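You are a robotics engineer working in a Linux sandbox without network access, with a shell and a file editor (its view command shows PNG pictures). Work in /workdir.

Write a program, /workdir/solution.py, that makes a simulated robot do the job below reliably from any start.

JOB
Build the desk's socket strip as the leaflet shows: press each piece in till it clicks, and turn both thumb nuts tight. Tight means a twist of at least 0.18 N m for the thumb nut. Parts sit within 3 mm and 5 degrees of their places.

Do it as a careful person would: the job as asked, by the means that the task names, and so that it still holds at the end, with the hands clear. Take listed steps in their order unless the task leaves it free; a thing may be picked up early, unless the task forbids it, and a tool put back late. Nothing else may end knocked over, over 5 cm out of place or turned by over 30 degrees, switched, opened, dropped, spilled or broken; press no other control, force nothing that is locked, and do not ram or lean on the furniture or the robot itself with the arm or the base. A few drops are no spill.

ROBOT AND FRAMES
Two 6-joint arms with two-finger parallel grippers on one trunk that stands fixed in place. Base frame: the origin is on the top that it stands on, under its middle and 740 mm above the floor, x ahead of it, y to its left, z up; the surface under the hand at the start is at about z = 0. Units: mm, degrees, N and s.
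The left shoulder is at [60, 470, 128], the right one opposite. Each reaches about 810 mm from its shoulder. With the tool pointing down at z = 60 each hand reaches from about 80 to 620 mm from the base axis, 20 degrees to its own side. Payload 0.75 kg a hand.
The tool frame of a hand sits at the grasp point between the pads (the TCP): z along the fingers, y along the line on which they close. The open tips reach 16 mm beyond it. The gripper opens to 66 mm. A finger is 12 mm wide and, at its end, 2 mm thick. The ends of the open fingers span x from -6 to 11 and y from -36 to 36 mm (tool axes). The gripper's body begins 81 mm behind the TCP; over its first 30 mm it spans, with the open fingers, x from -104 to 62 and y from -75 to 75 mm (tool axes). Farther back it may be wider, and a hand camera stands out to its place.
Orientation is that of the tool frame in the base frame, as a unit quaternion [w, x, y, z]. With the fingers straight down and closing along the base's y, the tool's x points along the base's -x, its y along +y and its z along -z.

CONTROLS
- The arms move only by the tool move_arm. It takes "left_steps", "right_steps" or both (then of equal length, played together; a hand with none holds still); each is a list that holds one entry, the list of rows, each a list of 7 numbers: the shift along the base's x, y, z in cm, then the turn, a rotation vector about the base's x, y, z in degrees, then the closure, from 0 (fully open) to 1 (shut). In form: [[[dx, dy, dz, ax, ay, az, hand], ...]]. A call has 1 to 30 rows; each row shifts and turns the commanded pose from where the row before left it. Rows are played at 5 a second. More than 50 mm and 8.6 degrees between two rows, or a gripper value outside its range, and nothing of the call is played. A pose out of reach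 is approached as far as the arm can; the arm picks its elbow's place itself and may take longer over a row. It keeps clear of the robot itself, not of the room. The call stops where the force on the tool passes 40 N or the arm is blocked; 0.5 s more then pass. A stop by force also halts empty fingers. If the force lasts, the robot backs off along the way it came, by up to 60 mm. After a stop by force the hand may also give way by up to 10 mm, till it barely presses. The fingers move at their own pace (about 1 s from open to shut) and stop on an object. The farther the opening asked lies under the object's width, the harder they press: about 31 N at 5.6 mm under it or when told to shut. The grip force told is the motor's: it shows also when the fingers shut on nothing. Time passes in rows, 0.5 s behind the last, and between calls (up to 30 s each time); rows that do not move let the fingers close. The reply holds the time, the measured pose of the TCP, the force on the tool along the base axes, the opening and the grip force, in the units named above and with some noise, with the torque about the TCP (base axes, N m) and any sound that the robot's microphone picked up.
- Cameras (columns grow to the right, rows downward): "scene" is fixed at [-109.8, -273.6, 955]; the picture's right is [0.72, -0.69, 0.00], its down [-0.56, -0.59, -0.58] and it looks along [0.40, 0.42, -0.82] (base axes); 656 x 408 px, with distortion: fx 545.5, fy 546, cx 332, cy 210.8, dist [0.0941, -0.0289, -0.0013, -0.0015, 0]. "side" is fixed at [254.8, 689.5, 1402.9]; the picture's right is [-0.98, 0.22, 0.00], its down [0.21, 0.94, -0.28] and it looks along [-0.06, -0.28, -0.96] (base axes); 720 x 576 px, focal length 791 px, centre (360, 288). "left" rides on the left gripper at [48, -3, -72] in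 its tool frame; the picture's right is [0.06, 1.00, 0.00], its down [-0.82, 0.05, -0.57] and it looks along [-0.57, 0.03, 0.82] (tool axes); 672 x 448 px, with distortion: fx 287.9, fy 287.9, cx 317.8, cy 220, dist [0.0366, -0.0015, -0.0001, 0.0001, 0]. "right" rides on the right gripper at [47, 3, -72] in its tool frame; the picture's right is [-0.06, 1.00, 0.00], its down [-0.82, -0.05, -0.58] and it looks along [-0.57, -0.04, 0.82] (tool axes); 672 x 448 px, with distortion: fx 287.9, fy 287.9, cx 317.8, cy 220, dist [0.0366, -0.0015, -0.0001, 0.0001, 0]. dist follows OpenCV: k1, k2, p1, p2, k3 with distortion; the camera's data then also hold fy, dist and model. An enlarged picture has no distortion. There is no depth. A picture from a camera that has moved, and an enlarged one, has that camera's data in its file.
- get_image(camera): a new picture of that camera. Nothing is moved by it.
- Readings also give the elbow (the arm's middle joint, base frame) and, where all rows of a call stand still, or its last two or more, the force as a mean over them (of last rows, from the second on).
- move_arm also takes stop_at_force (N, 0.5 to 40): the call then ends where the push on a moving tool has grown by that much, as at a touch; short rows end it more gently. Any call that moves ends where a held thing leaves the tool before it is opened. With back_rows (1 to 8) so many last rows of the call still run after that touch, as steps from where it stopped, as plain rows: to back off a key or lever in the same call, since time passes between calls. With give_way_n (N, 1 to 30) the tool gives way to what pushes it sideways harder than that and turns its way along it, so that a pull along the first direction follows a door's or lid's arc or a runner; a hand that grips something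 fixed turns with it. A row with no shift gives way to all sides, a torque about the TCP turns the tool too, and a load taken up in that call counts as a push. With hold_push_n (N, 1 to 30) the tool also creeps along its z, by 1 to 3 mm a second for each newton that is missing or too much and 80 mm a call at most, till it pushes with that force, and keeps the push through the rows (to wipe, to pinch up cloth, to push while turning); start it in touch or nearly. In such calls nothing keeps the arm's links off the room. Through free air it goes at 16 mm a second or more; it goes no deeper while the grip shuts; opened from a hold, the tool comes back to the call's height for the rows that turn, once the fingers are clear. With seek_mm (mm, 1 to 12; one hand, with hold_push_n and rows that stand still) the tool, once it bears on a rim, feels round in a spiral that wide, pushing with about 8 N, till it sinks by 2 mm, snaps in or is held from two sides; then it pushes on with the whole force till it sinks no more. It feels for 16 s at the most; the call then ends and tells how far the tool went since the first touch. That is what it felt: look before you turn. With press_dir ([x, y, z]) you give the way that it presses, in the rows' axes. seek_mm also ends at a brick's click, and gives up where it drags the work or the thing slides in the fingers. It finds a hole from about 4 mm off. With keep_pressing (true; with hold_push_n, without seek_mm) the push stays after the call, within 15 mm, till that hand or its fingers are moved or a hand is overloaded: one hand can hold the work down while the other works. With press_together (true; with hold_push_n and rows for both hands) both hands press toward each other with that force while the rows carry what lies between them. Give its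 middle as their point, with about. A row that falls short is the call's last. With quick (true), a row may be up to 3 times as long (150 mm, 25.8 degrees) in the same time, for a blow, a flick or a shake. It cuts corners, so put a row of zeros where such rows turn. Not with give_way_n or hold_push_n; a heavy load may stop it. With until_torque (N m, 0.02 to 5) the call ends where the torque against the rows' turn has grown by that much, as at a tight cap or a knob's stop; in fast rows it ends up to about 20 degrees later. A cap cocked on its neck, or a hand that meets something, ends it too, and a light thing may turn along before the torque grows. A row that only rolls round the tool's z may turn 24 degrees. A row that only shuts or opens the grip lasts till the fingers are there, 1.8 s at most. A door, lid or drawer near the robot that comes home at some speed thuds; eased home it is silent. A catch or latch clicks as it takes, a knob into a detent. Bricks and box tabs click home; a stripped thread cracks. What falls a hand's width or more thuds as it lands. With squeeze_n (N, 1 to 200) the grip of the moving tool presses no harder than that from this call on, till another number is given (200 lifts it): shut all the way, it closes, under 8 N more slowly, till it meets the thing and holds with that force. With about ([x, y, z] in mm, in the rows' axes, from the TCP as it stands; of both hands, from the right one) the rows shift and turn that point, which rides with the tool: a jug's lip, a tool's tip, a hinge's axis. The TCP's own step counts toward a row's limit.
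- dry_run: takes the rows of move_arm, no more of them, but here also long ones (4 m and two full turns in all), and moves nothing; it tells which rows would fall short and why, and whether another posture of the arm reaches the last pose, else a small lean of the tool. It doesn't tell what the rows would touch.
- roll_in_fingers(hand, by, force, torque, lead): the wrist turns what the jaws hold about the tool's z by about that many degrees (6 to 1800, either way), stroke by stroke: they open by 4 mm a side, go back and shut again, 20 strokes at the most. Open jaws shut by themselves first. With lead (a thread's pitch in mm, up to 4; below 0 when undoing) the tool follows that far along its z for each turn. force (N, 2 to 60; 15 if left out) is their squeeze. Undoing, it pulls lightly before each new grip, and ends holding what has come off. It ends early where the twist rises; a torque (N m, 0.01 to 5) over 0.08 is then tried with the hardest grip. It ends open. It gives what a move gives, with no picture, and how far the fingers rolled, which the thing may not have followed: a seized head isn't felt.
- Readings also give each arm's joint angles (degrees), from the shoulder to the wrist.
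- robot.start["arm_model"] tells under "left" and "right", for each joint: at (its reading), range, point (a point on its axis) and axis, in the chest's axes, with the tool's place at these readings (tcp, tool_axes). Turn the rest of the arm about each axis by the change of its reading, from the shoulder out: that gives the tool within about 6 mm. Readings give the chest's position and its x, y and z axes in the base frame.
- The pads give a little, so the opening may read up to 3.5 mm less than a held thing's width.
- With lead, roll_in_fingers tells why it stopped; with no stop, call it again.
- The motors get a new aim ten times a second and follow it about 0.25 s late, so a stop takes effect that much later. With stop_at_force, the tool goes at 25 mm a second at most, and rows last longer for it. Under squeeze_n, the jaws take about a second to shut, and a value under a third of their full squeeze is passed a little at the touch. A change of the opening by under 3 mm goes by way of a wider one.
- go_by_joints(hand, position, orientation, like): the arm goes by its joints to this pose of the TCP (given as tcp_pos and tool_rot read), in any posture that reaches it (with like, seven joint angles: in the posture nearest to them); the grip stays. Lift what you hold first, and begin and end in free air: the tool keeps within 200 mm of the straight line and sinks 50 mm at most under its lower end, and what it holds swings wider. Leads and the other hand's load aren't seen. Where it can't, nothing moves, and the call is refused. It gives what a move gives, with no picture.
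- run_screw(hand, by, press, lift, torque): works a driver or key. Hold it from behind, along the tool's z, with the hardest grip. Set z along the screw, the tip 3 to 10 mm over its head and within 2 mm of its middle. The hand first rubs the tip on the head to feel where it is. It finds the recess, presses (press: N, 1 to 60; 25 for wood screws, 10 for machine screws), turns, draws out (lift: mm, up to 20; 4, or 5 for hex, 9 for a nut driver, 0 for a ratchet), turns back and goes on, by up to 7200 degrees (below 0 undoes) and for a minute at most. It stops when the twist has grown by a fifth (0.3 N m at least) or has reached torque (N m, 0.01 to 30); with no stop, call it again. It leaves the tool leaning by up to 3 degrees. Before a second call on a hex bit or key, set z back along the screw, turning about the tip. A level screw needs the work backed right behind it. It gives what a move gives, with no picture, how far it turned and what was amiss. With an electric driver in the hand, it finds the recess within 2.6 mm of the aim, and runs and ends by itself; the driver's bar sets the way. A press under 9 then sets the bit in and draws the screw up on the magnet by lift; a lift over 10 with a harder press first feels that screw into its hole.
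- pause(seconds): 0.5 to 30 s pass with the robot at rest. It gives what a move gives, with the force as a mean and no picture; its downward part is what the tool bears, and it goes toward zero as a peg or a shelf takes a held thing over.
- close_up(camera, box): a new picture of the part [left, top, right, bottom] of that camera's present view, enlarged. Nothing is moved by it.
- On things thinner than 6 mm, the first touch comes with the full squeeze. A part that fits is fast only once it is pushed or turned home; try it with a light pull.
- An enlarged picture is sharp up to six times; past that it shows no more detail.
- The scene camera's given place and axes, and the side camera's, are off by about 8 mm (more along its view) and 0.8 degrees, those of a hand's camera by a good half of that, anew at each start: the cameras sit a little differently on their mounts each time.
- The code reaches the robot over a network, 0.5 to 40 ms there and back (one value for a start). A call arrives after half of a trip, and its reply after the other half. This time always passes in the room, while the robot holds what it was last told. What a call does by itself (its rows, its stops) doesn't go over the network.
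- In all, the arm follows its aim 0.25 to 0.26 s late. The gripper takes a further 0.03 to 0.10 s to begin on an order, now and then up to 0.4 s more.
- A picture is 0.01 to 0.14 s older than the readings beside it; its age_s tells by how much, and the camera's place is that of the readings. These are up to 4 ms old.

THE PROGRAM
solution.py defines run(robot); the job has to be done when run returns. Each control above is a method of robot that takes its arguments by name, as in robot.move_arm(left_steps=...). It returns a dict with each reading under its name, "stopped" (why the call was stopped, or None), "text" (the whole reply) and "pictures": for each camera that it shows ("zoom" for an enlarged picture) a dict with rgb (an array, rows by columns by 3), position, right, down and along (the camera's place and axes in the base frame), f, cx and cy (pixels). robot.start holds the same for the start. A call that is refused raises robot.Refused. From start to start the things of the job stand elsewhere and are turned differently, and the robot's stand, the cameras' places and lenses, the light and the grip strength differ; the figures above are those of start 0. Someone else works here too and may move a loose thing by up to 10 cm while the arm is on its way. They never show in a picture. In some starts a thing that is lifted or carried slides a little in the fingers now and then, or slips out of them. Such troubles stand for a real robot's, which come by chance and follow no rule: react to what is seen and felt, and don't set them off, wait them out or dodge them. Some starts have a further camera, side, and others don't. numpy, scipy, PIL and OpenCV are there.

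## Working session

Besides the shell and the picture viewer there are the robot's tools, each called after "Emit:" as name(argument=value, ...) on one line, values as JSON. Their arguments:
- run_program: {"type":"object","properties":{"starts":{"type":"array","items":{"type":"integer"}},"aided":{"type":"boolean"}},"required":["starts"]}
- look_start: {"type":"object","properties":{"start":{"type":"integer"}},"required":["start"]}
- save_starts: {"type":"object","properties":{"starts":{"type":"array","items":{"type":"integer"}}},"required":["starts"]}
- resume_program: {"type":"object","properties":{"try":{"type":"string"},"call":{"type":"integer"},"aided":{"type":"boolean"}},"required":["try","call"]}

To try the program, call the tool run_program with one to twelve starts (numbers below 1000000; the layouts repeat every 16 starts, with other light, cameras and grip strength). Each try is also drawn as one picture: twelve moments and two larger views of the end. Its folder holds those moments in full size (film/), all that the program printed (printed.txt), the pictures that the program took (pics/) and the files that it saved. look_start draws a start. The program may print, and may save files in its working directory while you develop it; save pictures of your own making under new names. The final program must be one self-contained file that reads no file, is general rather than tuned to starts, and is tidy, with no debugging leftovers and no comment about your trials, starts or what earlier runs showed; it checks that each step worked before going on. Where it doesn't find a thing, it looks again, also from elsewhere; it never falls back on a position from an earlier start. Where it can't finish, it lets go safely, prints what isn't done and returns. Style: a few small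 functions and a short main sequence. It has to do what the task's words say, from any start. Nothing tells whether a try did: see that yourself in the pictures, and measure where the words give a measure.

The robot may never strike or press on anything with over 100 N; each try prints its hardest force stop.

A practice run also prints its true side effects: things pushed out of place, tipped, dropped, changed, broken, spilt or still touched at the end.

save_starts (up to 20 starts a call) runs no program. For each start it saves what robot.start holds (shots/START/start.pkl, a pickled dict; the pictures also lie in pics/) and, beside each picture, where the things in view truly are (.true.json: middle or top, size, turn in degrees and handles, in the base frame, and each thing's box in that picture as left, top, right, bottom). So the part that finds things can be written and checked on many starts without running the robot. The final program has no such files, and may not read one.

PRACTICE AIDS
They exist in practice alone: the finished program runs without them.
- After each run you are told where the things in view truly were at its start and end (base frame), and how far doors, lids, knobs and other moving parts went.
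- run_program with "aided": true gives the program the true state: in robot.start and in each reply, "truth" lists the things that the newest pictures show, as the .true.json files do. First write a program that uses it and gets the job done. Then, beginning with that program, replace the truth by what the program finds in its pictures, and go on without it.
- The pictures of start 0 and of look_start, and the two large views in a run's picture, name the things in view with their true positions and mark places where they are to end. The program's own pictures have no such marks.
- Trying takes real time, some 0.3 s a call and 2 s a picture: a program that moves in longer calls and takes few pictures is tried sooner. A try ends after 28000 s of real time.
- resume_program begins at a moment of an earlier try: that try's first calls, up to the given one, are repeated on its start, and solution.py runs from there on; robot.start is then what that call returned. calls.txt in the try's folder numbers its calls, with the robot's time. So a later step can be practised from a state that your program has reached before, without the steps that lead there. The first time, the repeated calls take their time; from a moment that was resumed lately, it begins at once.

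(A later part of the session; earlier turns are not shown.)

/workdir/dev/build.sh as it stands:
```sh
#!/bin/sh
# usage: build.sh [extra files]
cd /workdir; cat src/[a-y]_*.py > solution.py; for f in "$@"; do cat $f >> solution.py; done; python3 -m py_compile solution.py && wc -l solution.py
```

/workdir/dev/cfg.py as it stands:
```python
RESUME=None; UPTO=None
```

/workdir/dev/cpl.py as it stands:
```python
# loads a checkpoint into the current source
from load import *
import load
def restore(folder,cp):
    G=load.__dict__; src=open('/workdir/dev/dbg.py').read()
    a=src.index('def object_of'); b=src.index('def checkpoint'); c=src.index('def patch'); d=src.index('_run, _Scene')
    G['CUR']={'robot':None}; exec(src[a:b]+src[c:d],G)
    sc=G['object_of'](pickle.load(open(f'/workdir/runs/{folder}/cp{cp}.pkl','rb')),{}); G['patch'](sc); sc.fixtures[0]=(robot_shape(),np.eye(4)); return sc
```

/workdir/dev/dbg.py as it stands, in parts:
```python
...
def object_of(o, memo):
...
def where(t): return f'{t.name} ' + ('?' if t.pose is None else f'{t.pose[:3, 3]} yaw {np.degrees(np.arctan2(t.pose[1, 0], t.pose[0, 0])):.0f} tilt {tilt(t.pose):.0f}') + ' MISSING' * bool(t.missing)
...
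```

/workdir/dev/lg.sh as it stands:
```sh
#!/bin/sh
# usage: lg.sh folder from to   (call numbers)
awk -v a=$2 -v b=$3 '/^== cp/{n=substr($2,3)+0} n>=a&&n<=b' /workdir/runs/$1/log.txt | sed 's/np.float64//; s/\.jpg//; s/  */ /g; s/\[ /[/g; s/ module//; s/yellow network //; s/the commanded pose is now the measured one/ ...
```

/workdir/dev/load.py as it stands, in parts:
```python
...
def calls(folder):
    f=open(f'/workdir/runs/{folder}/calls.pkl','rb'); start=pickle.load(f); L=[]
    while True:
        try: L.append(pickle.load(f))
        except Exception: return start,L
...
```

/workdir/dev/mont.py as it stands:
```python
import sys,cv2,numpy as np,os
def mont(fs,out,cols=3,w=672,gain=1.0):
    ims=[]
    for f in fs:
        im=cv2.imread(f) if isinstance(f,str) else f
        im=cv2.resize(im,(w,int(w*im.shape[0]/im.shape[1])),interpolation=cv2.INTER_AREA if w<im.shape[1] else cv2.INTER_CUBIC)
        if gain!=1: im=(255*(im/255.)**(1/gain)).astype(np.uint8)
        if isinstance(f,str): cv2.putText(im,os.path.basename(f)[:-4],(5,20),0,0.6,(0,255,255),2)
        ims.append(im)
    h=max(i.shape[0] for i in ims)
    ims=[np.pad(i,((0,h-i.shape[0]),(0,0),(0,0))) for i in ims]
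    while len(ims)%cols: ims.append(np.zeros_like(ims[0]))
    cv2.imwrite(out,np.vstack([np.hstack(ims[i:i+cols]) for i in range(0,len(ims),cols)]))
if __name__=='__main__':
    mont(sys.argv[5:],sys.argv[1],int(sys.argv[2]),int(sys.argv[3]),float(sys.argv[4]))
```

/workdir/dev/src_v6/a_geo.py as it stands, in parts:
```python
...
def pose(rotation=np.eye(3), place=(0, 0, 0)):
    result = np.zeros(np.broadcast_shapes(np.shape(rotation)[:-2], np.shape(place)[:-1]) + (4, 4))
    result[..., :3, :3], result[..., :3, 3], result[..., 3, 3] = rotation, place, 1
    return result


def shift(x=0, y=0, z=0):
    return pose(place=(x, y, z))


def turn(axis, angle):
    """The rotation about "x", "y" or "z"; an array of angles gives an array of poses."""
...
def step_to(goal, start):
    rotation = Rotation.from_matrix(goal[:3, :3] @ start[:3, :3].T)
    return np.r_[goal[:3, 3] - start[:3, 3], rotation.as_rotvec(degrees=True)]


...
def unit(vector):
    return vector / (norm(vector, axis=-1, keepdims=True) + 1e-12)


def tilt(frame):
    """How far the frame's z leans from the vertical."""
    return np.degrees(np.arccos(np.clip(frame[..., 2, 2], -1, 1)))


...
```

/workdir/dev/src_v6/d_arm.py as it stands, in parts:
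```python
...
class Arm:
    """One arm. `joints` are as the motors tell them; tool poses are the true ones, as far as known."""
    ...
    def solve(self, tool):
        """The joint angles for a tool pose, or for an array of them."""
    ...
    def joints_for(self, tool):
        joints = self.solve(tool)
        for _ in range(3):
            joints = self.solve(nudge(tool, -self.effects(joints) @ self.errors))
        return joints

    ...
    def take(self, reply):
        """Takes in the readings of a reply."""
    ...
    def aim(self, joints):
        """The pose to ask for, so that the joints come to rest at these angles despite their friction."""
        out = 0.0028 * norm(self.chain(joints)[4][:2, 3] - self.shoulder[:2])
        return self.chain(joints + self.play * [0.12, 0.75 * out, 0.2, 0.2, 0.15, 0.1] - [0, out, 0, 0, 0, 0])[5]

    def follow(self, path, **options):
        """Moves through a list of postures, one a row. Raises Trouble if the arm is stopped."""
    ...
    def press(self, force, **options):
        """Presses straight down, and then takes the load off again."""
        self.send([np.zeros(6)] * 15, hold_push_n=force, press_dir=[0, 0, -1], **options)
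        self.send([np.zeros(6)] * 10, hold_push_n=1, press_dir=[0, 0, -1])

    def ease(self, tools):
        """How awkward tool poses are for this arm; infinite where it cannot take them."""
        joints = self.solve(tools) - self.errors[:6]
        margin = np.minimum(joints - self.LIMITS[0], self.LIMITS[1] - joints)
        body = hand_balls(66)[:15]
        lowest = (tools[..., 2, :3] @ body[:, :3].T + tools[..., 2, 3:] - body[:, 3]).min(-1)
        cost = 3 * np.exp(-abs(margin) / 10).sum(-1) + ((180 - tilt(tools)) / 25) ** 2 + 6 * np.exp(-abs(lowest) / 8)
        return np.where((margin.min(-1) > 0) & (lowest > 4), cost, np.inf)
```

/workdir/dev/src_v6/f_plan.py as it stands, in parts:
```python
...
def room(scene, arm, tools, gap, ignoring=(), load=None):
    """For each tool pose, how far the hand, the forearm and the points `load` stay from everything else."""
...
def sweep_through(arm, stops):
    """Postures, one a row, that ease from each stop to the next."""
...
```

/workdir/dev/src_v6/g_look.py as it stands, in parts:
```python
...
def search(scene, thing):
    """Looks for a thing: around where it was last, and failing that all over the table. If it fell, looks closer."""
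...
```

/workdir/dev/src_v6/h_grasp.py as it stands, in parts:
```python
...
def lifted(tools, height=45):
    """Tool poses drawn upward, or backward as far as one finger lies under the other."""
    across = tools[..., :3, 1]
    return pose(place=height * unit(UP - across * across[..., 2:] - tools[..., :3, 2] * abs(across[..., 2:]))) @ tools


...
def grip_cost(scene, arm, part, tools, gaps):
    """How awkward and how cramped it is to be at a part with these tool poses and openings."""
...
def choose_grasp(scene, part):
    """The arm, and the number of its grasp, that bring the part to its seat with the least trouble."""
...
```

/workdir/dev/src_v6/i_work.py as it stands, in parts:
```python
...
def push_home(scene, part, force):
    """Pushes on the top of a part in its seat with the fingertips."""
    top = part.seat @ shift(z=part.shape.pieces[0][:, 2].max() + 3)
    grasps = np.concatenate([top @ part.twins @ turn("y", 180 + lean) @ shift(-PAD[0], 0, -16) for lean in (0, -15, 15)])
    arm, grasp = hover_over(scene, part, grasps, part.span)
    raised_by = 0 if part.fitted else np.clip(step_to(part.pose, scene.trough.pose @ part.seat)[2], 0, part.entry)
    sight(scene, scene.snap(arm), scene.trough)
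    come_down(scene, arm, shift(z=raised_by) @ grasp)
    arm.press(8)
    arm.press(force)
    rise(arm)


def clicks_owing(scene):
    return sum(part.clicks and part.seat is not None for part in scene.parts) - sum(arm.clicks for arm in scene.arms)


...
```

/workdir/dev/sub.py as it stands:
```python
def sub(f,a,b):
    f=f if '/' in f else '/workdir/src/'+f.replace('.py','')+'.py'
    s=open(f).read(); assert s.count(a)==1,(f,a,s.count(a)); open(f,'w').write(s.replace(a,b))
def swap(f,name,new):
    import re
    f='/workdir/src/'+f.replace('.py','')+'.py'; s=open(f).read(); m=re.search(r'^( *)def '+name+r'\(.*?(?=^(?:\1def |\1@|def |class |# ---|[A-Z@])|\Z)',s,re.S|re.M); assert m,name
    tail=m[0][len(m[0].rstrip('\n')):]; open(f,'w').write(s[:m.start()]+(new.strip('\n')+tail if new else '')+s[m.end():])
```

Emit:
run_program(starts=[64,66,71,72,73,74,76,77])

```text
start 64: the program ran to its end; ended at 1293 s after 842 calls; force stops 1, the hardest at 43 N; side effects: none; picture: runs/033_start64/film.png
truly, at the start (base frame, mm): socket trough middle [287.0, 245.0, 26.0], turned -91.0 degrees; face frame middle [378.0, 228.0, 8.0], turned -92.0 degrees; black switch module middle [179.0, 573.0, 19.0], turned 138.0 degrees; grey fuse module middle [408.0, 482.0, 17.0], turned -84.0 degrees; white socket module middle [498.0, 579.0, 17.0], turned -47.0 degrees; red socket module middle [230.0, 498.0, 17.0], turned 77.0 degrees; green charging module middle [61.0, 325.0, 17.0], turned -61.0 degrees; blue network module middle [343.0, 587.0, 17.0], turned -17.0 degrees; thumb nut middle [533.0, -42.0, 8.0], turned -21.0 degrees; yellow network insert middle [200.0, 18.0, 15.0], turned -21.0 degrees; thumb nut middle [448.0, 22.0, 8.0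], turned -4.0 degrees; yellow network insert middle [221.0, 88.0, 15.0], turned -22.0 degrees; white charger middle [440.0, -150.0, 12.0], turned 120.0 degrees; black charger middle [250.0, -134.0, 12.0], turned -126.0 degrees; orange fuse carrier middle [383.0, 13.0, 15.0], turned 100.0 degrees; blue label bottle middle [420.0, -328.0, 67.0], turned -90.0 degrees
truly, at the end (base frame, mm): socket trough middle [278.0, 247.0, 26.0], turned -90.0 degrees; face frame middle [278.0, 248.0, 32.0], turned -90.0 degrees; black switch module middle [278.0, 369.0, 27.0], turned 90.0 degrees; grey fuse module middle [278.0, 320.0, 25.0], turned -179.0 degrees; white socket module middle [278.0, 272.0, 26.0], turned -90.0 degrees; red socket module middle [278.0, 222.0, 25.0], turned -90.0 degrees; green charging module middle [278.0, 173.0, 25.0], turned 90.0 degrees; blue network module middle [278.0, 125.0, 26.0], turned -90.0 degrees; thumb nut middle [278.0, 79.0, 48.0], turned 1.0 degrees; yellow network insert middle [279.0, 114.0, 42.0], turned -90.0 degrees; thumb nut middle [278.0, 415.0, 48.0], turned -91.0 degrees; yellow network insert middle [278.0, 136.0, 42.0], turned 90.0 degrees; white charger middle [278.0, 273.0, 53.0], turned -90.0 degrees; black charger middle [278.0, 223.0, 57.0], turned 90.0 degrees; orange fuse carrier middle [278.0, 320.0, 41.0], turned 42.0 degrees; red label bottle middle [330.0, -328.0, 67.0], turned -90.0 degrees
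Trouble: the left arm fell short.
Trouble: the left arm fell short.
Trouble: the fingers did not get down around the red socket module.
Trouble: the left arm fell short.
Trouble: the left arm fell short.
The socket strip is built.

start 66: the program ran to its end; ended at 1148 s after 751 calls; force stops 0; side effects: none; picture: runs/033_start66/film.png
truly, at the start (base frame, mm): socket trough middle [306.0, 240.0, 26.0], turned -83.0 degrees; face frame middle [407.0, 264.0, 8.0], turned -91.0 degrees; black switch module middle [489.0, 390.0, 19.0], turned 95.0 degrees; grey fuse module middle [180.0, 241.0, 17.0], turned 163.0 degrees; white socket module middle [241.0, 546.0, 17.0], turned -12.0 degrees; red socket module middle [190.0, 383.0, 17.0], turned -76.0 degrees; green charging module middle [482.0, 298.0, 17.0], turned -14.0 degrees; blue network module middle [479.0, 560.0, 17.0], turned 153.0 degrees; thumb nut middle [485.0, 146.0, 8.0], turned 55.0 degrees; yellow network insert middle [156.0, 17.0, 15.0], turned 57.0 degrees; thumb nut middle [500.0, -118.0, 8.0], turned -29.0 degrees; yellow network insert middle [90.0, -12.0, 15.0], turned -105.0 degrees; white charger middle [160.0, 106.0, 12.0], turned -155.0 degrees; black charger middle [531.0, 10.0, 12.0], turned -10.0 degrees; orange fuse carrier middle [228.0, 8.0, 15.0], turned 69.0 degrees; spray caddy middle [299.0, -500.0, 21.0], turned -90.0 degrees
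truly, at the end (base frame, mm): socket trough middle [304.0, 241.0, 26.0], turned -83.0 degrees; face frame middle [304.0, 242.0, 32.0], turned -83.0 degrees; black switch module middle [289.0, 362.0, 27.0], turned 97.0 degrees; grey fuse module middle [295.0, 314.0, 25.0], turned -173.0 degrees; white socket module middle [301.0, 266.0, 25.0], turned -83.0 degrees; red socket module middle [307.0, 217.0, 25.0], turned 97.0 degrees; green charging module middle [313.0, 168.0, 25.0], turned -83.0 degrees; blue network module middle [319.0, 119.0, 25.0], turned 97.0 degrees; thumb nut middle [284.0, 408.0, 48.0], turned 36.0 degrees; yellow network insert middle [320.0, 108.0, 41.0], turned 98.0 degrees; thumb nut middle [325.0, 74.0, 48.0], turned -100.0 degrees; yellow network insert middle [317.0, 130.0, 41.0], turned -83.0 degrees; white charger middle [301.0, 266.0, 53.0], turned -83.0 degrees; black charger middle [307.0, 216.0, 58.0], turned 97.0 degrees; orange fuse carrier middle [295.0, 314.0, 41.0], turned -131.0 degrees; spray caddy middle [299.0, -500.0, 21.0], turned -90.0 degrees
The socket strip is built.

start 71: the program ran to its end; ended at 1230 s after 810 calls; force stops 1, the hardest at 48 N; side effects: none; picture: runs/033_start71/film.png
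truly, at the start (base frame, mm): socket trough middle [316.0, 233.0, 26.0], turned -88.0 degrees; face frame middle [454.0, 231.0, 8.0], turned -83.0 degrees; black switch module middle [511.0, 557.0, 19.0], turned -27.0 degrees; grey fuse module middle [212.0, 528.0, 17.0], turned -134.0 degrees; white socket module middle [421.0, 483.0, 17.0], turned -146.0 degrees; red socket module middle [524.0, 472.0, 17.0], turned -155.0 degrees; green charging module middle [212.0, 217.0, 17.0], turned 169.0 degrees; blue network module middle [340.0, 554.0, 17.0], turned -95.0 degrees; thumb nut middle [92.0, 119.0, 8.0], turned 102.0 degrees; yellow network insert middle [331.0, -141.0, 15.0], turned -52.0 degrees; thumb nut middle [202.0, 146.0, 8.0], turned 167.0 degrees; yellow network insert middle [459.0, 19.0, 15.0], turned -91.0 degrees; white charger middle [112.0, -85.0, 12.0], turned -140.0 degrees; black charger middle [505.0, -124.0, 12.0], turned -162.0 degrees; orange fuse carrier middle [206.0, -34.0, 15.0], turned 114.0 degrees; blue label bottle middle [420.0, -328.0, 67.0], turned -90.0 degrees
truly, at the end (base frame, mm): socket trough middle [312.0, 233.0, 26.0], turned -88.0 degrees; face frame middle [311.0, 234.0, 32.0], turned -88.0 degrees; black switch module middle [308.0, 356.0, 27.0], turned -88.0 degrees; grey fuse module middle [310.0, 307.0, 25.0], turned 92.0 degrees; white socket module middle [311.0, 258.0, 25.0], turned 91.0 degrees; red socket module middle [313.0, 209.0, 25.0], turned 92.0 degrees; green charging module middle [314.0, 160.0, 25.0], turned 92.0 degrees; blue network module middle [316.0, 111.0, 25.0], turned 92.0 degrees; thumb nut middle [317.0, 65.0, 48.0], turned 52.0 degrees; yellow network insert middle [316.0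, 100.0, 41.0], turned 92.0 degrees; thumb nut middle [307.0, 401.0, 48.0], turned -95.0 degrees; yellow network insert middle [315.0, 122.0, 41.0], turned 91.0 degrees; white charger middle [311.0, 259.0, 53.0], turned -89.0 degrees; black charger middle [312.0, 209.0, 58.0], turned 92.0 degrees; orange fuse carrier middle [310.0, 307.0, 41.0], turned -99.0 degrees; red label bottle middle [330.0, -328.0, 67.0], turned -90.0 degrees
The socket strip is built.

start 72: the program ran to its end; ended at 1225 s after 835 calls; force stops 0; side effects: none; picture: runs/033_start72/film.png
truly, at the start (base frame, mm): socket trough middle [296.0, 101.0, 26.0], turned -90.0 degrees; face frame middle [384.0, 129.0, 8.0], turned -86.0 degrees; black switch module middle [480.0, 314.0, 19.0], turned -158.0 degrees; grey fuse module middle [99.0, 310.0, 17.0], turned 100.0 degrees; white socket module middle [613.0, 409.0, 17.0], turned -28.0 degrees; red socket module middle [217.0, 499.0, 17.0], turned -164.0 degrees; green charging module middle [419.0, 403.0, 17.0], turned 163.0 degrees; blue network module middle [294.0, 414.0, 17.0], turned 139.0 degrees; thumb nut middle [505.0, -164.0, 8.0], turned -151.0 degrees; yellow network insert middle [466.0, 166.0, 15.0], turned 162.0 degrees; thumb nut middle [114.0, 30.0, 8.0], turned -126.0 degrees; yellow network insert middle [173.0, -60.0, 15.0], turned 173.0 degrees; white charger middle [359.0, -205.0, 12.0], turned -136.0 degrees; black charger middle [118.0, -243.0, 12.0], turned -160.0 degrees; orange fuse carrier middle [418.0, -156.0, 23.0], turned -32.0 degrees; blue label bottle middle [420.0, -428.0, 67.0], turned -90.0 degrees
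truly, at the end (base frame, mm): socket trough middle [294.0, 101.0, 26.0], turned -90.0 degrees; face frame middle [294.0, 101.0, 32.0], turned -90.0 degrees; black switch module middle [295.0, 223.0, 27.0], turned -90.0 degrees; grey fuse module middle [294.0, 174.0, 25.0], turned 90.0 degrees; white socket module middle [294.0, 125.0, 25.0], turned -90.0 degrees; red socket module middle [294.0, 76.0, 25.0], turned -90.0 degrees; green charging module middle [294.0, 27.0, 25.0], turned 90.0 degrees; blue network module middle [294.0, -22.0, 25.0], turned 90.0 degrees; thumb nut middle [294.0, -67.0, 48.0], turned 158.0 degrees; yellow network insert middle [294.0, -11.0, 41.0], turned -90.0 degrees; thumb nut middle [295.0, 269.0, 48.0], turned 84.0 degrees; yellow network insert middle [294.0, -33.0, 41.0], turned 90.0 degrees; white charger middle [294.0, 125.0, 52.0], turned 90.0 degrees; black charger middle [294.0, 76.0, 57.0], turned 90.0 degrees; orange fuse carrier middle [294.0, 174.0, 41.0], turned 52.0 degrees; red label bottle middle [330.0, -428.0, 67.0], turned -90.0 degrees
The socket strip is built.

start 73: the program ran to its end; ended at 1342 s after 885 calls; force stops 0; side effects: none; picture: runs/033_start73/film.png
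truly, at the start (base frame, mm): socket trough middle [308.0, 97.0, 26.0], turned -92.0 degrees; face frame middle [397.0, 102.0, 8.0], turned -87.0 degrees; black switch module middle [164.0, 98.0, 19.0], turned -90.0 degrees; grey fuse module middle [318.0, 353.0, 17.0], turned 17.0 degrees; white socket module middle [370.0, 450.0, 17.0], turned 178.0 degrees; red socket module middle [109.0, 305.0, 17.0], turned 51.0 degrees; green charging module middle [488.0, 482.0, 17.0], turned -94.0 degrees; blue network module middle [277.0, 446.0, 17.0], turned 34.0 degrees; thumb nut middle [96.0, -28.0, 8.0], turned -143.0 degrees; yellow network insert middle [461.0, -28.0, 15.0], turned -78.0 degrees; thumb nut middle [568.0, -164.0, 8.0], turned 147.0 degrees; yellow network insert middle [498.0, 11.0, 15.0], turned 45.0 degrees; white charger middle [202.0, -232.0, 12.0], turned -73.0 degrees; black charger middle [301.0, -228.0, 12.0], turned 3.0 degrees; orange fuse carrier middle [348.0, -275.0, 15.0], turned -22.0 degrees; blue label bottle middle [420.0, -428.0, 67.0], turned -90.0 degrees
truly, at the end (base frame, mm): socket trough middle [294.0, 96.0, 26.0], turned -91.0 degrees; face frame middle [294.0, 96.0, 32.0], turned -91.0 degrees; black switch module middle [296.0, 218.0, 28.0], turned -91.0 degrees; grey fuse module middle [295.0, 169.0, 25.0], turned -91.0 degrees; white socket module middle [295.0, 120.0, 26.0], turned 89.0 degrees; red socket module middle [294.0, 71.0, 25.0], turned -91.0 degrees; green charging module middle [293.0, 22.0, 25.0], turned 89.0 degrees; blue network module middle [292.0, -27.0, 25.0], turned 89.0 degrees; thumb nut middle [297.0, 264.0, 48.0], turned 78.0 degrees; yellow network insert middle [292.0, -38.0,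 41.0], turned -90.0 degrees; thumb nut middle [291.0, -72.0, 48.0], turned -19.0 degrees; yellow network insert middle [292.0, -16.0, 41.0], turned 89.0 degrees; white charger middle [295.0, 121.0, 53.0], turned 89.0 degrees; black charger middle [294.0, 71.0, 57.0], turned 89.0 degrees; orange fuse carrier middle [295.0, 169.0, 41.0], turned 26.0 degrees; red label bottle middle [330.0, -428.0, 67.0], turned -90.0 degrees
Trouble: the thumb nut has slid in the fingers.
The socket strip is built.

start 74: the simulator could not run this start; take another

start 76: the simulator could not run this start; take another

start 77: the simulator could not run this start; take another
```

```bash
cd /workdir; for s in 64 71 73; do echo "#### $s"; dev/lg.sh 033_start$s 0 9999 190 | grep -B4 -A1 "^!!\|force on the\|passed\|force stop" | grep -v "^--" | head -50; done
```

```text
#### 64
 fetch #126 t=196.3 red socket [225.6 494.4 16.8] yaw 77 tilt 0
 f128_44 red socket s0.95 c0.94 sh0.85 m6.9 [3. 0.7 1. 0.3 -0.3 0.4]
 f128_45 red socket s0.77 c0.94 sh0.85 m5.1 [3. 0.7 1. 0.3 -0.3 0.4]
 f128_46 trough s0.75 c0.95 sh0.75 m9.4 [-1.6 2.3 2.7 -0.4 -0.2 -0.2]
!! #129 Trouble('the left arm fell short')
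 recover #129 t=202.6 left
 fetch #131 t=205.0 red socket [226. 493.6 16.7] yaw 77 tilt 0
 f133_47 red socket s0.89 c0.96 sh1.00 m7.0 [0. -0.4 -0.1 -0.2 0.1 0.1]
 f133_48 red socket s0.74 c0.96 sh1.00 m5.3 [0. -0.4 -0.1 -0.2 0.1 0.1]
 f133_49 trough s0.74 c0.93 sh0.78 m10.0 [-0.1 0.7 0. 0.1 -0.1 -0. ]
!! #134 Trouble('the left arm fell short')
 recover #134 t=207.4 left
 f139_51 red socket s0.77 c0.94 sh1.00 m4.7 [-1.2 0.6 1.5 -0. 0. -0.2]
 f139_52 trough s0.77 c0.68 sh0.04 m1.8 [0.1 -1.4 0.3 0.2 -0.6 0.3]
 f141_53 red socket s1.00 c0.94 sh1.00 m7.0 [-0.6 0.2 -0.7 -0. 0.1 -0. ]
 f141_54 red socket s0.76 c0.94 sh1.00 m4.7 [-0.6 0.2 -0.7 0. 0. -0.1]
!! #153 Trouble('the fingers did not get down around the red socket')
 recover #153 t=228.4 left
 fetch #155 t=230.8 red socket [225.8 493.9 16.7] yaw 77 tilt 0
 f158_55 red socket s0.90 c0.96 sh1.00 m7.1 [1.6 -0.3 0.5 -0.5 -0.1 0. ]
 f158_56 red socket s0.75 c0.96 sh1.00 m5.4 [1.6 -0.3 0.5 -0.5 -0.1 0. ]
 f158_57 trough s0.75 c0.95 sh0.73 m10.1 [0.2 1.5 -0.3 0.2 -0.1 -0.2]
!! #159 Trouble('the left arm fell short')
 recover #159 t=240.6 left
 f177_59 red socket s0.76 c0.94 sh1.00 m4.7 [-0.1 1.1 1.3 -0. 0. -0.4]
 f177_60 red socket s1.00 c0.94 sh1.00 m6.0 [-0.1 1. 1.3 0. 0.1 -0.4]
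 f177_61 red socket s1.00 c0.94 sh1.00 m6.0 [-0.1 1. 1.3 0. 0.1 -0.4]
 f177_62 trough s0.72 c0.72 sh0.04 m1.6 [-0.6 -0.6 -0.4 0.3 -0.6 0.5]
!! #178 Trouble('the left arm fell short')
 recover #178 t=303.0 left
== cp228 cpu=46 red socket
 push_home #228 t=383.9 red socket [282.8 217.4 27.2] yaw -91 tilt 0
 f230_92 trough s0.89 c0.92 sh0.31 m9.5 [1.1 -0.7 0.8 0.1 -0.1 0. ]
 #234 {'hold_push_n': 8} t: 391.9 | mean force: [-1.4, 1.12, 9.23] | finger_gap: 35.7 | heard: snap
 #236 {'hold_push_n': 24} t: 396.1 | mean force: [-4.95, 5.23, 19.1] | finger_gap: 35.4 | stopped in row 5: the force on the tool passed its limit at 43 N
 height_in_seat #238 t=400.2 red socket [282.8 217.4 27.2] yaw -91 tilt 0
#### 71
== cp61 cpu=15 black switch
 push_home #61 t=119.0 black switch [315.5 358.4 26.5] yaw 92 tilt 2
 f063_17 trough s0.75 c0.99 sh0.82 m9.2 [1. 0.9 1.1 -0.6 -0.3 -0.1]
 #67 {'hold_push_n': 8} t: 130.1 | mean force: [-2.6, 0.08, 9.66] | finger_gap: 35.4 | heard: snap
 #69 {'hold_push_n': 24} t: 134.3 | mean force: [-4.93, 2.29, 14.88] | finger_gap: 35.0 | stopped in row 4: the force on the tool passed its limit at 48 N
 height_in_seat #71 t=138.4 black switch [315.5 358.4 26.5] yaw 92 tilt 2
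#### 73
 line_up #284 t=394.8 right
 f286_110 thumb nut s0.67 c1.00 sh1.00 m3.5 [-0.4 0.4 0.9 -7.6 -3.6 -0.3]
 f286_111 thumb nut s0.69 c1.00 sh1.00 m3.5 [-0.4 0.7 1.5 -9.5 -4.8 -0.1]
 f286_112 trough s0.83 c1.00 sh0.15 m5.7 [5. 4.8 4. 0.3 -0.3 0.6]
!! #286 Trouble('the thumb nut has slid in the fingers')
 recover #286 t=398.7 right
```

```bash
cd /workdir/dev; ./lg.sh 033_start64 120 230 150 | grep -v "^ f[0-9]\|recover"; ls -la ../runs/033_start64/calls.pkl; sed -n '129p;134p;159p' ../runs/033_start64/calls.txt; python3 - <<'EOF'
from cpl import *
for cp in (126,131,136,155):
    sc=restore('033_start64',cp); raw=load.object_of(pickle.load(open(f'/workdir/runs/033_start64/cp{cp}.pkl','rb')),{}); p=sc.parts[3]; p.ranks=raw.parts[3].ranks; arm,i=choose_grasp(sc,p); t=p.pose@p.grasps[i]
    print(cp,arm.side,180-tilt(t),arm.joints_for(t).round(),arm.joints_for(lifted(t)).round(),arm.errors[:6], room(sc,arm,t[None],59,[p]))
EOF
python3 - <<'EOF'
import pickle
s=pickle.load(open('/workdir/shots/0/start.pkl','rb')); print(s['arm_model']['left']['range'], s['arm_model']['left']['at'])
EOF
```

```text
== cp125 cpu=16 white socket
 height_in_seat #125 t=196.3 white socket [285.4 264.8 24.6] yaw 89 tilt 1
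 -> ('sits', 'white socket', (-0.1), array([0.6, 0.2, -0.1, -0.4, 0.2, 0.3]))
== cp126 cpu=17 red socket
 fetch #126 t=196.3 red socket [225.6 494.4 16.8] yaw 77 tilt 0
!! #129 Trouble('the left arm fell short')
== cp131 cpu=17 red socket
 fetch #131 t=205.0 red socket [226. 493.6 16.7] yaw 77 tilt 0
!! #134 Trouble('the left arm fell short')
== cp136 cpu=17 red socket
 fetch #136 t=209.8 red socket [226. 493.4 16.7] yaw 77 tilt 0
!! #153 Trouble('the fingers did not get down around the red socket')
== cp155 cpu=17 red socket
 fetch #155 t=230.8 red socket [225.8 493.9 16.7] yaw 77 tilt 0
!! #159 Trouble('the left arm fell short')
== cp161 cpu=18 red socket
 fetch #161 t=243.1 red socket [225.9 493.6 16.7] yaw 77 tilt 0
 -> []
== cp161 cpu=18 red socket
 search #161 t=243.1 red socket [225.9 493.6 16.7] yaw 77 tilt 0 MISSING
 find red socket [225. 494.4 17. ] yaw 77 tilt 0
 study True red socket [225.5 494. 17. ] yaw 77 tilt 0 22.9
== cp175 cpu=42 red socket
 fetch #175 t=288.0 red socket [225.5 494. 17. ] yaw 77 tilt 0
!! #178 Trouble('the left arm fell short')
== cp180 cpu=43 red socket
 fetch #180 t=305.4 red socket [226.3 494.6 17. ] yaw 77 tilt 0
 -> [('left', 'width', (45.0), 'gap', 44.2, 'lean', 11)]
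== cp188 cpu=44 red socket
 set_down #189 t=316.8 left
 #193 {'hold_push_n': 2} t: 325.8 | mean force: [0.46, -0.22, 3.4] | finger_gap: 44.2
== cp196 cpu=45 red socket
 fetch #196 t=330.9 red socket [450. 518.3 17. ] yaw 120 tilt 0
 -> [('left', 'width', (45.0), 'gap', 44.7, 'lean', 10)]
== cp208 cpu=45 red socket
 line_up #209 t=344.1 left
 -> (array([-0.5, -0. , 16.6, -0.2, -0. , 0. ]), 'lean', 10)
 press_in #219 t=359.0 left
 #222 {'hold_push_n': 5} t: 364.0 | mean force: [-1.34, 0.34, 5.02] | finger_gap: 44.7
 #224 {'hold_push_n': 15, 'seek_mm': 3} t: 378.6 | mean force: [-0.64, 0.83, 10.04] | finger_gap: 44.7 | went: [0.0, 0.1, -3.2] | stopped in row 15: s
 -> (array([0.2, -0.2, 2.1, 0. , -0.8, 0.2]), 'clicks', 3)
== cp228 cpu=46 red socket
 push_home #228 t=383.9 red socket [282.8 217.4 27.2] yaw -91 tilt 0
 #234 {'hold_push_n': 8} t: 391.9 | mean force: [-1.4, 1.12, 9.23] | finger_gap: 35.7 | heard: snap
 #236 {'hold_push_n': 24} t: 396.1 | mean force: [-4.95, 5.23, 19.1] | finger_gap: 35.4 | stopped in row 5: the force on the tool passed its limit at 
 height_in_seat #238 t=400.2 red socket [282.8 217.4 27.2] yaw -91 tilt 0
 -> ('sits', 'red socket', (0.0), array([0.1, -0.1, 0. , 0.2, 0.2, 0.4]))
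-rw-r--r-- 1 agent agent 65898795 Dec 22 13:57 ../runs/033_start64/calls.pkl
129 202.6 s move_arm
134 207.4 s move_arm
159 240.6 s move_arm
126 left 19.95860569597329 [ 25.  -3. 138. -14.  58. 140.] [ 25. -11. 133. -13.  69. 137.] [ 1.09  0.84 -0.21 -3.36  2.39 -0.04] [16.67]
131 left 19.91892670903988 [ 26.  -3. 137. -15.  58. 141.] [ 26. -10. 133. -13.  69. 137.] [ 1.09  0.53  0.16 -3.36  2.36 -0.09] [16.76]
136 left 19.962375576626272 [ 28.  -1. 136. -15.  57. -37.] [ 28.  -9. 132. -13.  69. -41.] [ 1.09  0.49  0.2  -3.35  2.37 -0.1 ] [18.33]
155 left 19.965702029335773 [ 26.  -3. 137. -15.  58. 141.] [ 26. -10. 133. -13.  69. 137.] [ 1.06  0.55  0.16 -3.35  2.34 -0.14] [16.65]
[[-175.0, 175.0], [-104.0, 70.0], [0.0, 0.0], [2.0, 178.0], [-175.0, 175.0], [-105.0, 126.0], [-175.0, 175.0]] [7.86, -14.28, 0.0, 88.29, 0.09, 106.45, 7.72]
```

```bash
cd /workdir/dev; python3 - <<'EOF'
from load import *
start,L=calls('033_start64')
for n in (129,134,142,145,153,159,178,183,186):
    name,kw,r=L[n-1]; print(n,name,r.get('left_joint angles'),r.get('left_tcp_pos'),[l for l in r['text'].split('\n') if 'reach' in l or 'short' in l or 'itself' in l])
print(start['arm_model']['left']['range'],start['left_joint angles'])
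EOF
```

```text
129 move_arm [-25.4, -17.5, 0.0, 146.7, 13.9, 62.5, -138.7] [224.2, 500.7, 50.6] ["left hand out of reach, approached as far as the arm can: row 4 (row 4: the arm would meet the robot's body; short by 3.0 mm and 0.0 degrees)"]
134 move_arm [-25.8, -17.8, 0.0, 146.8, 14.0, 62.6, -138.9] [223.9, 501.6, 51.3] ["left hand out of reach, approached as far as the arm can: row 3 (row 3: the arm would meet the robot's body; short by 4.0 mm and 0.0 degrees)"]
142 move_arm [-27.4, -14.7, 0.0, 147.0, 14.4, 60.2, 38.3] [225.1, 507.5, 40.3] ["left hand out of reach, approached as far as the arm can: row 1 (row 1: the arm would meet the robot's body; short by 5.0 mm and 1.0 degrees)"]
145 move_arm [-27.5, -14.6, 0.0, 147.1, 14.4, 60.2, 38.2] [224.8, 507.1, 39.9] ["left hand out of reach, approached as far as the arm can: row 1 (row 1: the arm would meet the robot's body; short by 5.0 mm and 1.0 degrees)"]
153 move_arm [-27.6, -14.6, 0.0, 147.2, 14.4, 60.1, 38.1] [224.0, 507.4, 39.3] []
159 move_arm [-25.8, -16.7, 0.0, 146.5, 13.7, 62.6, -139.1] [223.8, 502.6, 49.2] ["left hand out of reach, approached as far as the arm can: row 4 (row 4: the arm would meet the robot's body; short by 9.0 mm and 0.0 degrees)"]
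178 move_arm [-27.5, -16.1, 0.0, 147.0, 13.7, 60.9, 38.9] [224.0, 508.8, 44.5] ["left hand out of reach, approached as far as the arm can: row 4 (row 4: the arm would meet the robot's body; short by 5.0 mm and 0.0 degrees)"]
183 move_arm [-3.2, -15.9, 0.0, 145.9, -7.1, 57.4, -15.4] [238.5, 501.1, 43.0] []
186 move_arm [-3.3, -14.3, 0.0, 146.6, -7.2, 56.2, -15.3] [235.4, 500.6, 34.9] []
[[-175.0, 175.0], [-104.0, 70.0], [0.0, 0.0], [2.0, 178.0], [-175.0, 175.0], [-105.0, 126.0], [-175.0, 175.0]] [12.3, -7.8, 0.0, 88.2, 0.1, 100.2, 12.1]
```

```bash
cd /workdir; cat > dev/p4.py <<'EOF'

def run(robot):
    import re, pickle
    arm = Arm(robot, "left"); out = []
    for roll in range(-165, 166, 30):
        home = shift(arm.shoulder[0] + 260, arm.shoulder[1], 220) @ turn("y", 180) @ turn("z", roll)
        arm.follow(sweep_through(arm, [arm.joints, arm.solve(home)]))
        for lean, z in ((0, 36), (10, 36), (20, 36), (30, 36), (20, 20), (20, 70), (-15, 36)):
            goal = shift(arm.shoulder[0] + 245, arm.shoulder[1], z) @ turn("y", 180 + lean) @ turn("z", roll)
            s = step_to(goal, arm.aim(arm.joints)); rows = [[*(s[:3] / 10).tolist(), *s[3:].tolist(), 0.1]] + [[-0.5, 0, 0, 0, 0, 0, 0.1]] * 29
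            t = robot.dry_run(left_steps=[rows])["text"]; out.append((roll, lean, z, t))
    print(out[0][3]); pickle.dump(out, open("probe.pkl", "wb"))
EOF
dev/build.sh dev/p4.py
```

```text
1737 solution.py
```

Emit:
run_program(starts=[0], aided=true)

```text
start 0: the program ran to its end; ended at 34 s after 98 calls; force stops 0; side effects: none; picture: runs/034_start0/film.png
truly, at the start (base frame, mm): socket trough middle [287.0, 245.0, 26.0], turned -91.0 degrees; face frame middle [378.0, 228.0, 8.0], turned -92.0 degrees; black switch module middle [179.0, 573.0, 19.0], turned 138.0 degrees; grey fuse module middle [408.0, 482.0, 17.0], turned -84.0 degrees; white socket module middle [498.0, 579.0, 17.0], turned -47.0 degrees; red socket module middle [230.0, 498.0, 17.0], turned 77.0 degrees; green charging module middle [61.0, 325.0, 17.0], turned -61.0 degrees; blue network module middle [343.0, 587.0, 17.0], turned -17.0 degrees; thumb nut middle [533.0, -42.0, 8.0], turned -21.0 degrees; yellow network insert middle [200.0, 18.0, 15.0], turned -21.0 degrees; thumb nut middle [448.0, 22.0, 8.0], turned -4.0 degrees; yellow network insert middle [221.0, 88.0, 15.0], turned -22.0 degrees; white charger middle [440.0, -150.0, 12.0], turned 120.0 degrees; black charger middle [250.0, -134.0, 12.0], turned -126.0 degrees; orange fuse carrier middle [383.0, 13.0, 15.0], turned 100.0 degrees; red spray head middle [251.0, -240.0, 37.0], turned -90.0 degrees
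truly, at the end (base frame, mm): socket trough middle [287.0, 245.0, 26.0], turned -91.0 degrees; face frame middle [378.0, 228.0, 8.0], turned -92.0 degrees; black switch module middle [179.0, 573.0, 19.0], turned 138.0 degrees; grey fuse module middle [408.0, 482.0, 17.0], turned -84.0 degrees; white socket module middle [498.0, 579.0, 17.0], turned -47.0 degrees; red socket module middle [230.0, 498.0, 17.0], turned 77.0 degrees; green charging module middle [61.0, 325.0, 17.0], turned -61.0 degrees; blue network module middle [343.0, 587.0, 17.0], turned -17.0 degrees; thumb nut middle [533.0, -42.0, 8.0], turned -21.0 degrees; yellow network insert middle [200.0, 18.0, 15.0], turned -21.0 degrees; thumb nut middle [448.0, 22.0, 8.0], turned -4.0 degrees; yellow network insert middle [221.0, 88.0, 15.0], turned -22.0 degrees; white charger middle [440.0, -150.0, 12.0], turned 120.0 degrees; black charger middle [250.0, -134.0, 12.0], turned -126.0 degrees; orange fuse carrier middle [383.0, 13.0, 15.0], turned 100.0 degrees; red spray head middle [251.0, -240.0, 37.0], turned -90.0 degrees
left hand would fall short: row 22, 23, 24, 25, 26, 27, 28, 29, 30 (row 22: the arm would meet the robot's body; short by 4.0 mm and 0.0 degrees; no clear posture reaches the last pose from here)
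```

```bash
cd /workdir; dev/build.sh; cd dev; cat > t67.py <<'EOF'
from cpl import *
import re
out=pickle.load(open('../runs/034_start0/probe.pkl','rb')); sc=restore('033_start64',126); arm=sc.arms[0]
for t in sc.things: t.pose=None
arm.errors[:]=0; T={}
for roll,lean,z,t in out:
    m=re.search(r'\(row (\d+): ([^;]*); short by ([\d.]+)',t); r=245-5*(int(m[1])-1)+float(m[3]) if m else 0
    rs=np.arange(245,90,-2.); tools=np.array([shift(arm.shoulder[0]+q,arm.shoulder[1],z)@turn('y',180+lean)@turn('z',roll) for q in rs])
    ok=grip_cost(sc,arm,None,tools,59)<30
    T.setdefault((lean,z),[]).append('%3.0f%s/%3.0f'%(r,' ' if m and 'body' in m[2] else '*',rs[ok].min() if ok.any() else 0))
print('      ',' '.join('%8d'%r for r in range(-165,166,30)))
for k,v in T.items(): print('%3d %3d'%k,' '.join(v))
print({re.search(r'\(row (\d+): ([^;]*)',t[3])[2] for t in out if '(row' in t[3]})
EOF
python3 t67.py
```

```text
1725 solution.py
           -165     -135     -105      -75      -45      -15       15       45       75      105      135      165
  0  36 144 /189 168 /189 172 /189 170 /189 170 /189 148 /189 145 /189 169 /189 174 /189 169 /189 170 /189 145 /189
 10  36 135 /159 158 /157 161 /157 158 /157 158 /157 137 /157 134 /157 156 /157 161 /157 159 /157 159 /157 136 /159
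 20  36 127 /135 149 /127 152 /127 149 /127 148 /127 132 /127 130 /127 147 /127 151 /127 150 /127 150 /127 127 /135
 30  36 126 /119 141 /103 145 /103 147 /103 145 /105 135 /117 132 /117 144 /105 145 /103 147 /103 142 /103 126 /119
 20  20 127 /  0 150 /  0 154 /  0 151 /  0 151 /  0 130 /135 128 /135 149 /  0 154 /  0 150 /  0 150 /  0 127 /  0
 20  70 126 /107 142 /107 145 /113 147 /113 145 /107 134 /107 131 /107 144 /107 147 /113 147 /113 144 /107 126 /107
-15  36 191 /245 182 /245 186 /245 184 /245 182 /245 160 /245 159 /245 182 /245 186 /245 184 /245 183 /245 192 /245
{"the arm would meet the robot's body"}
```

```bash
cd /workdir/dev; python3 - <<'EOF'
from cpl import *
sc=restore('033_start64',126); arm=sc.arms[0]; print(arm.shoulder)
start,L=calls('033_start64')
for n in (129,134,142,159,178,183,186):
    arm.take(L[n-1][2]); t=arm.reading; print(n,(t[:3,3]-arm.shoulder),arm.joints.round(),'z',t[:3,2],'y',t[:3,1],arm.gap, L[n-1][2]['left_joint angles'])
EOF
```

```text
[ 60.  469.9 128. ]
129 [164.2  30.8 -77.4] [ 25.  -6. 136. -14.  63. 139.] z [-0.08 -0.27 -0.96] y [ 0.96 -0.27 -0.  ] 59.3 [-25.4, -17.5, 0.0, 146.7, 13.9, 62.5, -138.7]
134 [163.9  31.7 -76.7] [ 26.  -7. 136. -14.  63. 139.] z [-0.07 -0.28 -0.96] y [ 0.96 -0.26  0.  ] 59.3 [-25.8, -17.8, 0.0, 146.8, 14.0, 62.6, -138.9]
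142 [165.1  37.6 -87.7] [ 28.  -3. 136. -14.  60. -38.] z [-0.08 -0.28 -0.96] y [-0.96  0.27 -0.  ] 59.3 [-27.4, -14.7, 0.0, 147.0, 14.4, 60.2, 38.3]
159 [163.8  32.7 -78.8] [ 26.  -5. 135. -14.  63. 139.] z [-0.09 -0.28 -0.96] y [ 0.96 -0.27 -0.01] 59.3 [-25.8, -16.7, 0.0, 146.5, 13.7, 62.6, -139.1]
178 [164.   38.9 -83.5] [ 28.  -5. 136. -14.  61. -39.] z [-0.07 -0.27 -0.96] y [-0.96  0.27 -0.  ] 58.8 [-27.5, -16.1, 0.0, 147.0, 13.7, 60.9, 38.9]
183 [178.5  31.2 -85. ] [  3.  -5. 135.   7.  57.  15.] z [-0.13  0.1  -0.99] y [0.29 0.96 0.06] 58.8 [-3.2, -15.9, 0.0, 145.9, -7.1, 57.4, -15.4]
186 [175.4  30.7 -93.1] [  3.  -3. 135.   7.  56.  15.] z [-0.15  0.1  -0.98] y [0.29 0.96 0.05] 58.8 [-3.3, -14.3, 0.0, 146.6, -7.2, 56.2, -15.3]
```

```bash
cd /workdir/dev; python3 - <<'EOF'
from sub import *
sub('d_arm','''        cost = 3 * np.exp(-abs(margin) / 10).sum(-1) + ((180 - tilt(tools)) / 25) ** 2 + 6 * np.exp(-abs(lowest) / 8)
        return np.where((margin.min(-1) > 0) & (lowest > 4), cost, np.inf)
''','''        outward = tools[..., :2, 3] - 60 * tools[..., :2, 2] - self.shoulder[:2]
        off_mount = norm(outward, axis=-1) > np.clip(145 + 50 * abs((unit(outward) * tools[..., :2, 1]).sum(-1)), 156, 180)
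        cost = 3 * np.exp(-abs(margin) / 10).sum(-1) + ((180 - tilt(tools)) / 25) ** 2 + 6 * np.exp(-abs(lowest) / 8)
        return np.where((margin.min(-1) > 0) & (lowest > 4) & off_mount, cost, np.inf)
''')
sub('i_work','''    arm.press(8)
    arm.press(force)
''','''    arm.press(8)
    if clicks_owing(scene) > 0:
        arm.press(force)
''')
EOF
python3 t67.py; (python3 t17.py 0 2 3 4 5 6 7 > /tmp/a.txt &  python3 t17.py 8 9 10 11 12 13 14 > /tmp/b.txt; wait); cat /tmp/a.txt /tmp/b.txt | sed 's/ facf.*//'; grep -c STUCK /tmp/a.txt /tmp/b.txt; cd ..; grep -h -A4 " push_home" runs/02[456]_*/log.txt runs/033*/log.txt | grep hold_push | sed 's/.*hold_push_n.: //; s/t:.*finger_gap: [0-9.]*//' | sed 's/stopped in row.*limit at/LIMIT/; s/[0-9]* N//' | sort | uniq -c
```

```text
           -165     -135     -105      -75      -45      -15       15       45       75      105      135      165
  0  36 144 /189 168 /189 172 /189 170 /189 170 /189 148 /189 145 /189 169 /189 174 /189 169 /189 170 /189 145 /189
 10  36 135 /159 158 /171 161 /171 158 /171 158 /171 137 /157 134 /157 156 /171 161 /171 159 /171 159 /171 136 /159
 20  36 127 /137 149 /159 152 /161 149 /161 148 /159 132 /137 130 /137 147 /159 151 /161 150 /161 150 /159 127 /137
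 30  36 126 /127 141 /147 145 /151 147 /151 145 /147 135 /127 132 /127 144 /147 145 /151 147 /151 142 /147 126 /127
 20  20 127 /  0 150 /  0 154 /  0 151 /  0 151 /  0 130 /137 128 /137 149 /  0 154 /  0 150 /  0 150 /  0 127 /  0
 20  70 126 /137 142 /159 145 /161 147 /161 145 /159 134 /137 131 /137 144 /159 147 /161 147 /161 144 /159 126 /137
-15  36 191 /245 182 /245 186 /245 184 /245 182 /245 160 /245 159 /245 182 /245 186 /245 184 /245 183 /245 192 /245
{"the arm would meet the robot's body"}
0 13s blam:L10>10c4 grem:L0>0c2 whim:L0>0c2 redm:L20>20c5 grem:L20>20c9 blum:L0>0c2
2 9s blam:L0>0c3 grem:L0>0c2 whim:L0>0c2 redm:L20>20c8 grem:L0>0c2 blum:L0>0c2
3 9s blam:L0>0c3 grem:L20>20c9 whim:L10>10c4 redm:L0>0c2 grem:L10>10c4 blum:L0>0c2
4 14s blam:L0>0c3 grem:L0>0c2 whim:L0>0c2 redm:L0>0c2 grem:L20>20(120,57,0)L0>0c2 blum:L0>0c2
5 6s blam:L10>10c4 grem:L10>10c3 whim:L0>0c2 redm:L0>0c2 grem:L20>20c5 blum:L0>0c2
6 8s blam:L0>0c2 grem:L0>0c2 whim:L0>0c2 redm:L0>0c2 grem:L0>0c2 blum:L0>0c2
7 3s blam:L0>0c3 grem:L10>10c5 whim:L0>0c2 redm:L0>0c2 grem:L0>0c2 blum:L0>0c2
8 7s blam:L0>0c2 grem:L10>10c4 whim:L20>20c4 redm:L10>10c4 grem:L0>0c2 blum:L0>0c3
9 12s blam:L0>0c2 grem:L0>0c2 whim:L0>0c2 redm:L20>20c4 grem:L0>0c2 blum:L10>10c3
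10 23s blam:L0>0c2 grem:L0>0c2 whim:L0>0c2 redm:L0>0c2 grem:L0>0c2 blum:L20>20(270,246,0)L0>0c2
11 0s blam:L0>0c3 grem:L0>0c2 whim:L0>0c2 redm:L20>20c10 grem:L0>0c2 blum:L0>0c2
12 17s blam:L0>0c3 grem:L0>0c3 whim:L0>0c2 redm:L10>10c3 grem:L0>0c2 blum:L0>0c2
13 10s blam:L0>0c3 grem:L10>10c4 whim:L0>0c2 redm:L0>0c2 grem:L0>0c2 blum:L0>0c2
/tmp/a.txt:0
/tmp/b.txt:0
      2 1}  | heard: snap
     42 24} 
      4 24}  | LIMIT 
     10 24}  | heard: snap
      1 24}  | heard: snap | LIMIT 
      1 30} 
     26 8} 
     32 8}  | heard: snapTraceback (most recent call last):
  File "/workdir/dev/t17.py", line 13, in <module>
    try: arm,i=choose_grasp(sc,p)
               ~~~~~~~~~~~~^^^^^^
  File "/workdir/src/h_grasp.py", line 105, in choose_grasp
    poses, onward = stopovers(scene, part)
                    ~~~~~~~~~^^^^^^^^^^^^^
  File "/workdir/src/h_grasp.py", line 65, in stopovers
    grid = level(np.mgrid[120:480:30, -190:570:30].reshape(2, -1).T + [0, scene.block.pose[1, 3]], 8)
                                                                          ~~~~~~~~~~~~~~~~^^^^^^
TypeError: 'NoneType' object is not subscriptable
```

```bash
cd /workdir; rm -f runs/033_start{66,71,72}/calls.pkl; dev/build.sh dev/dbg.py dev/cfg.py
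```

```text
1842 solution.py
```

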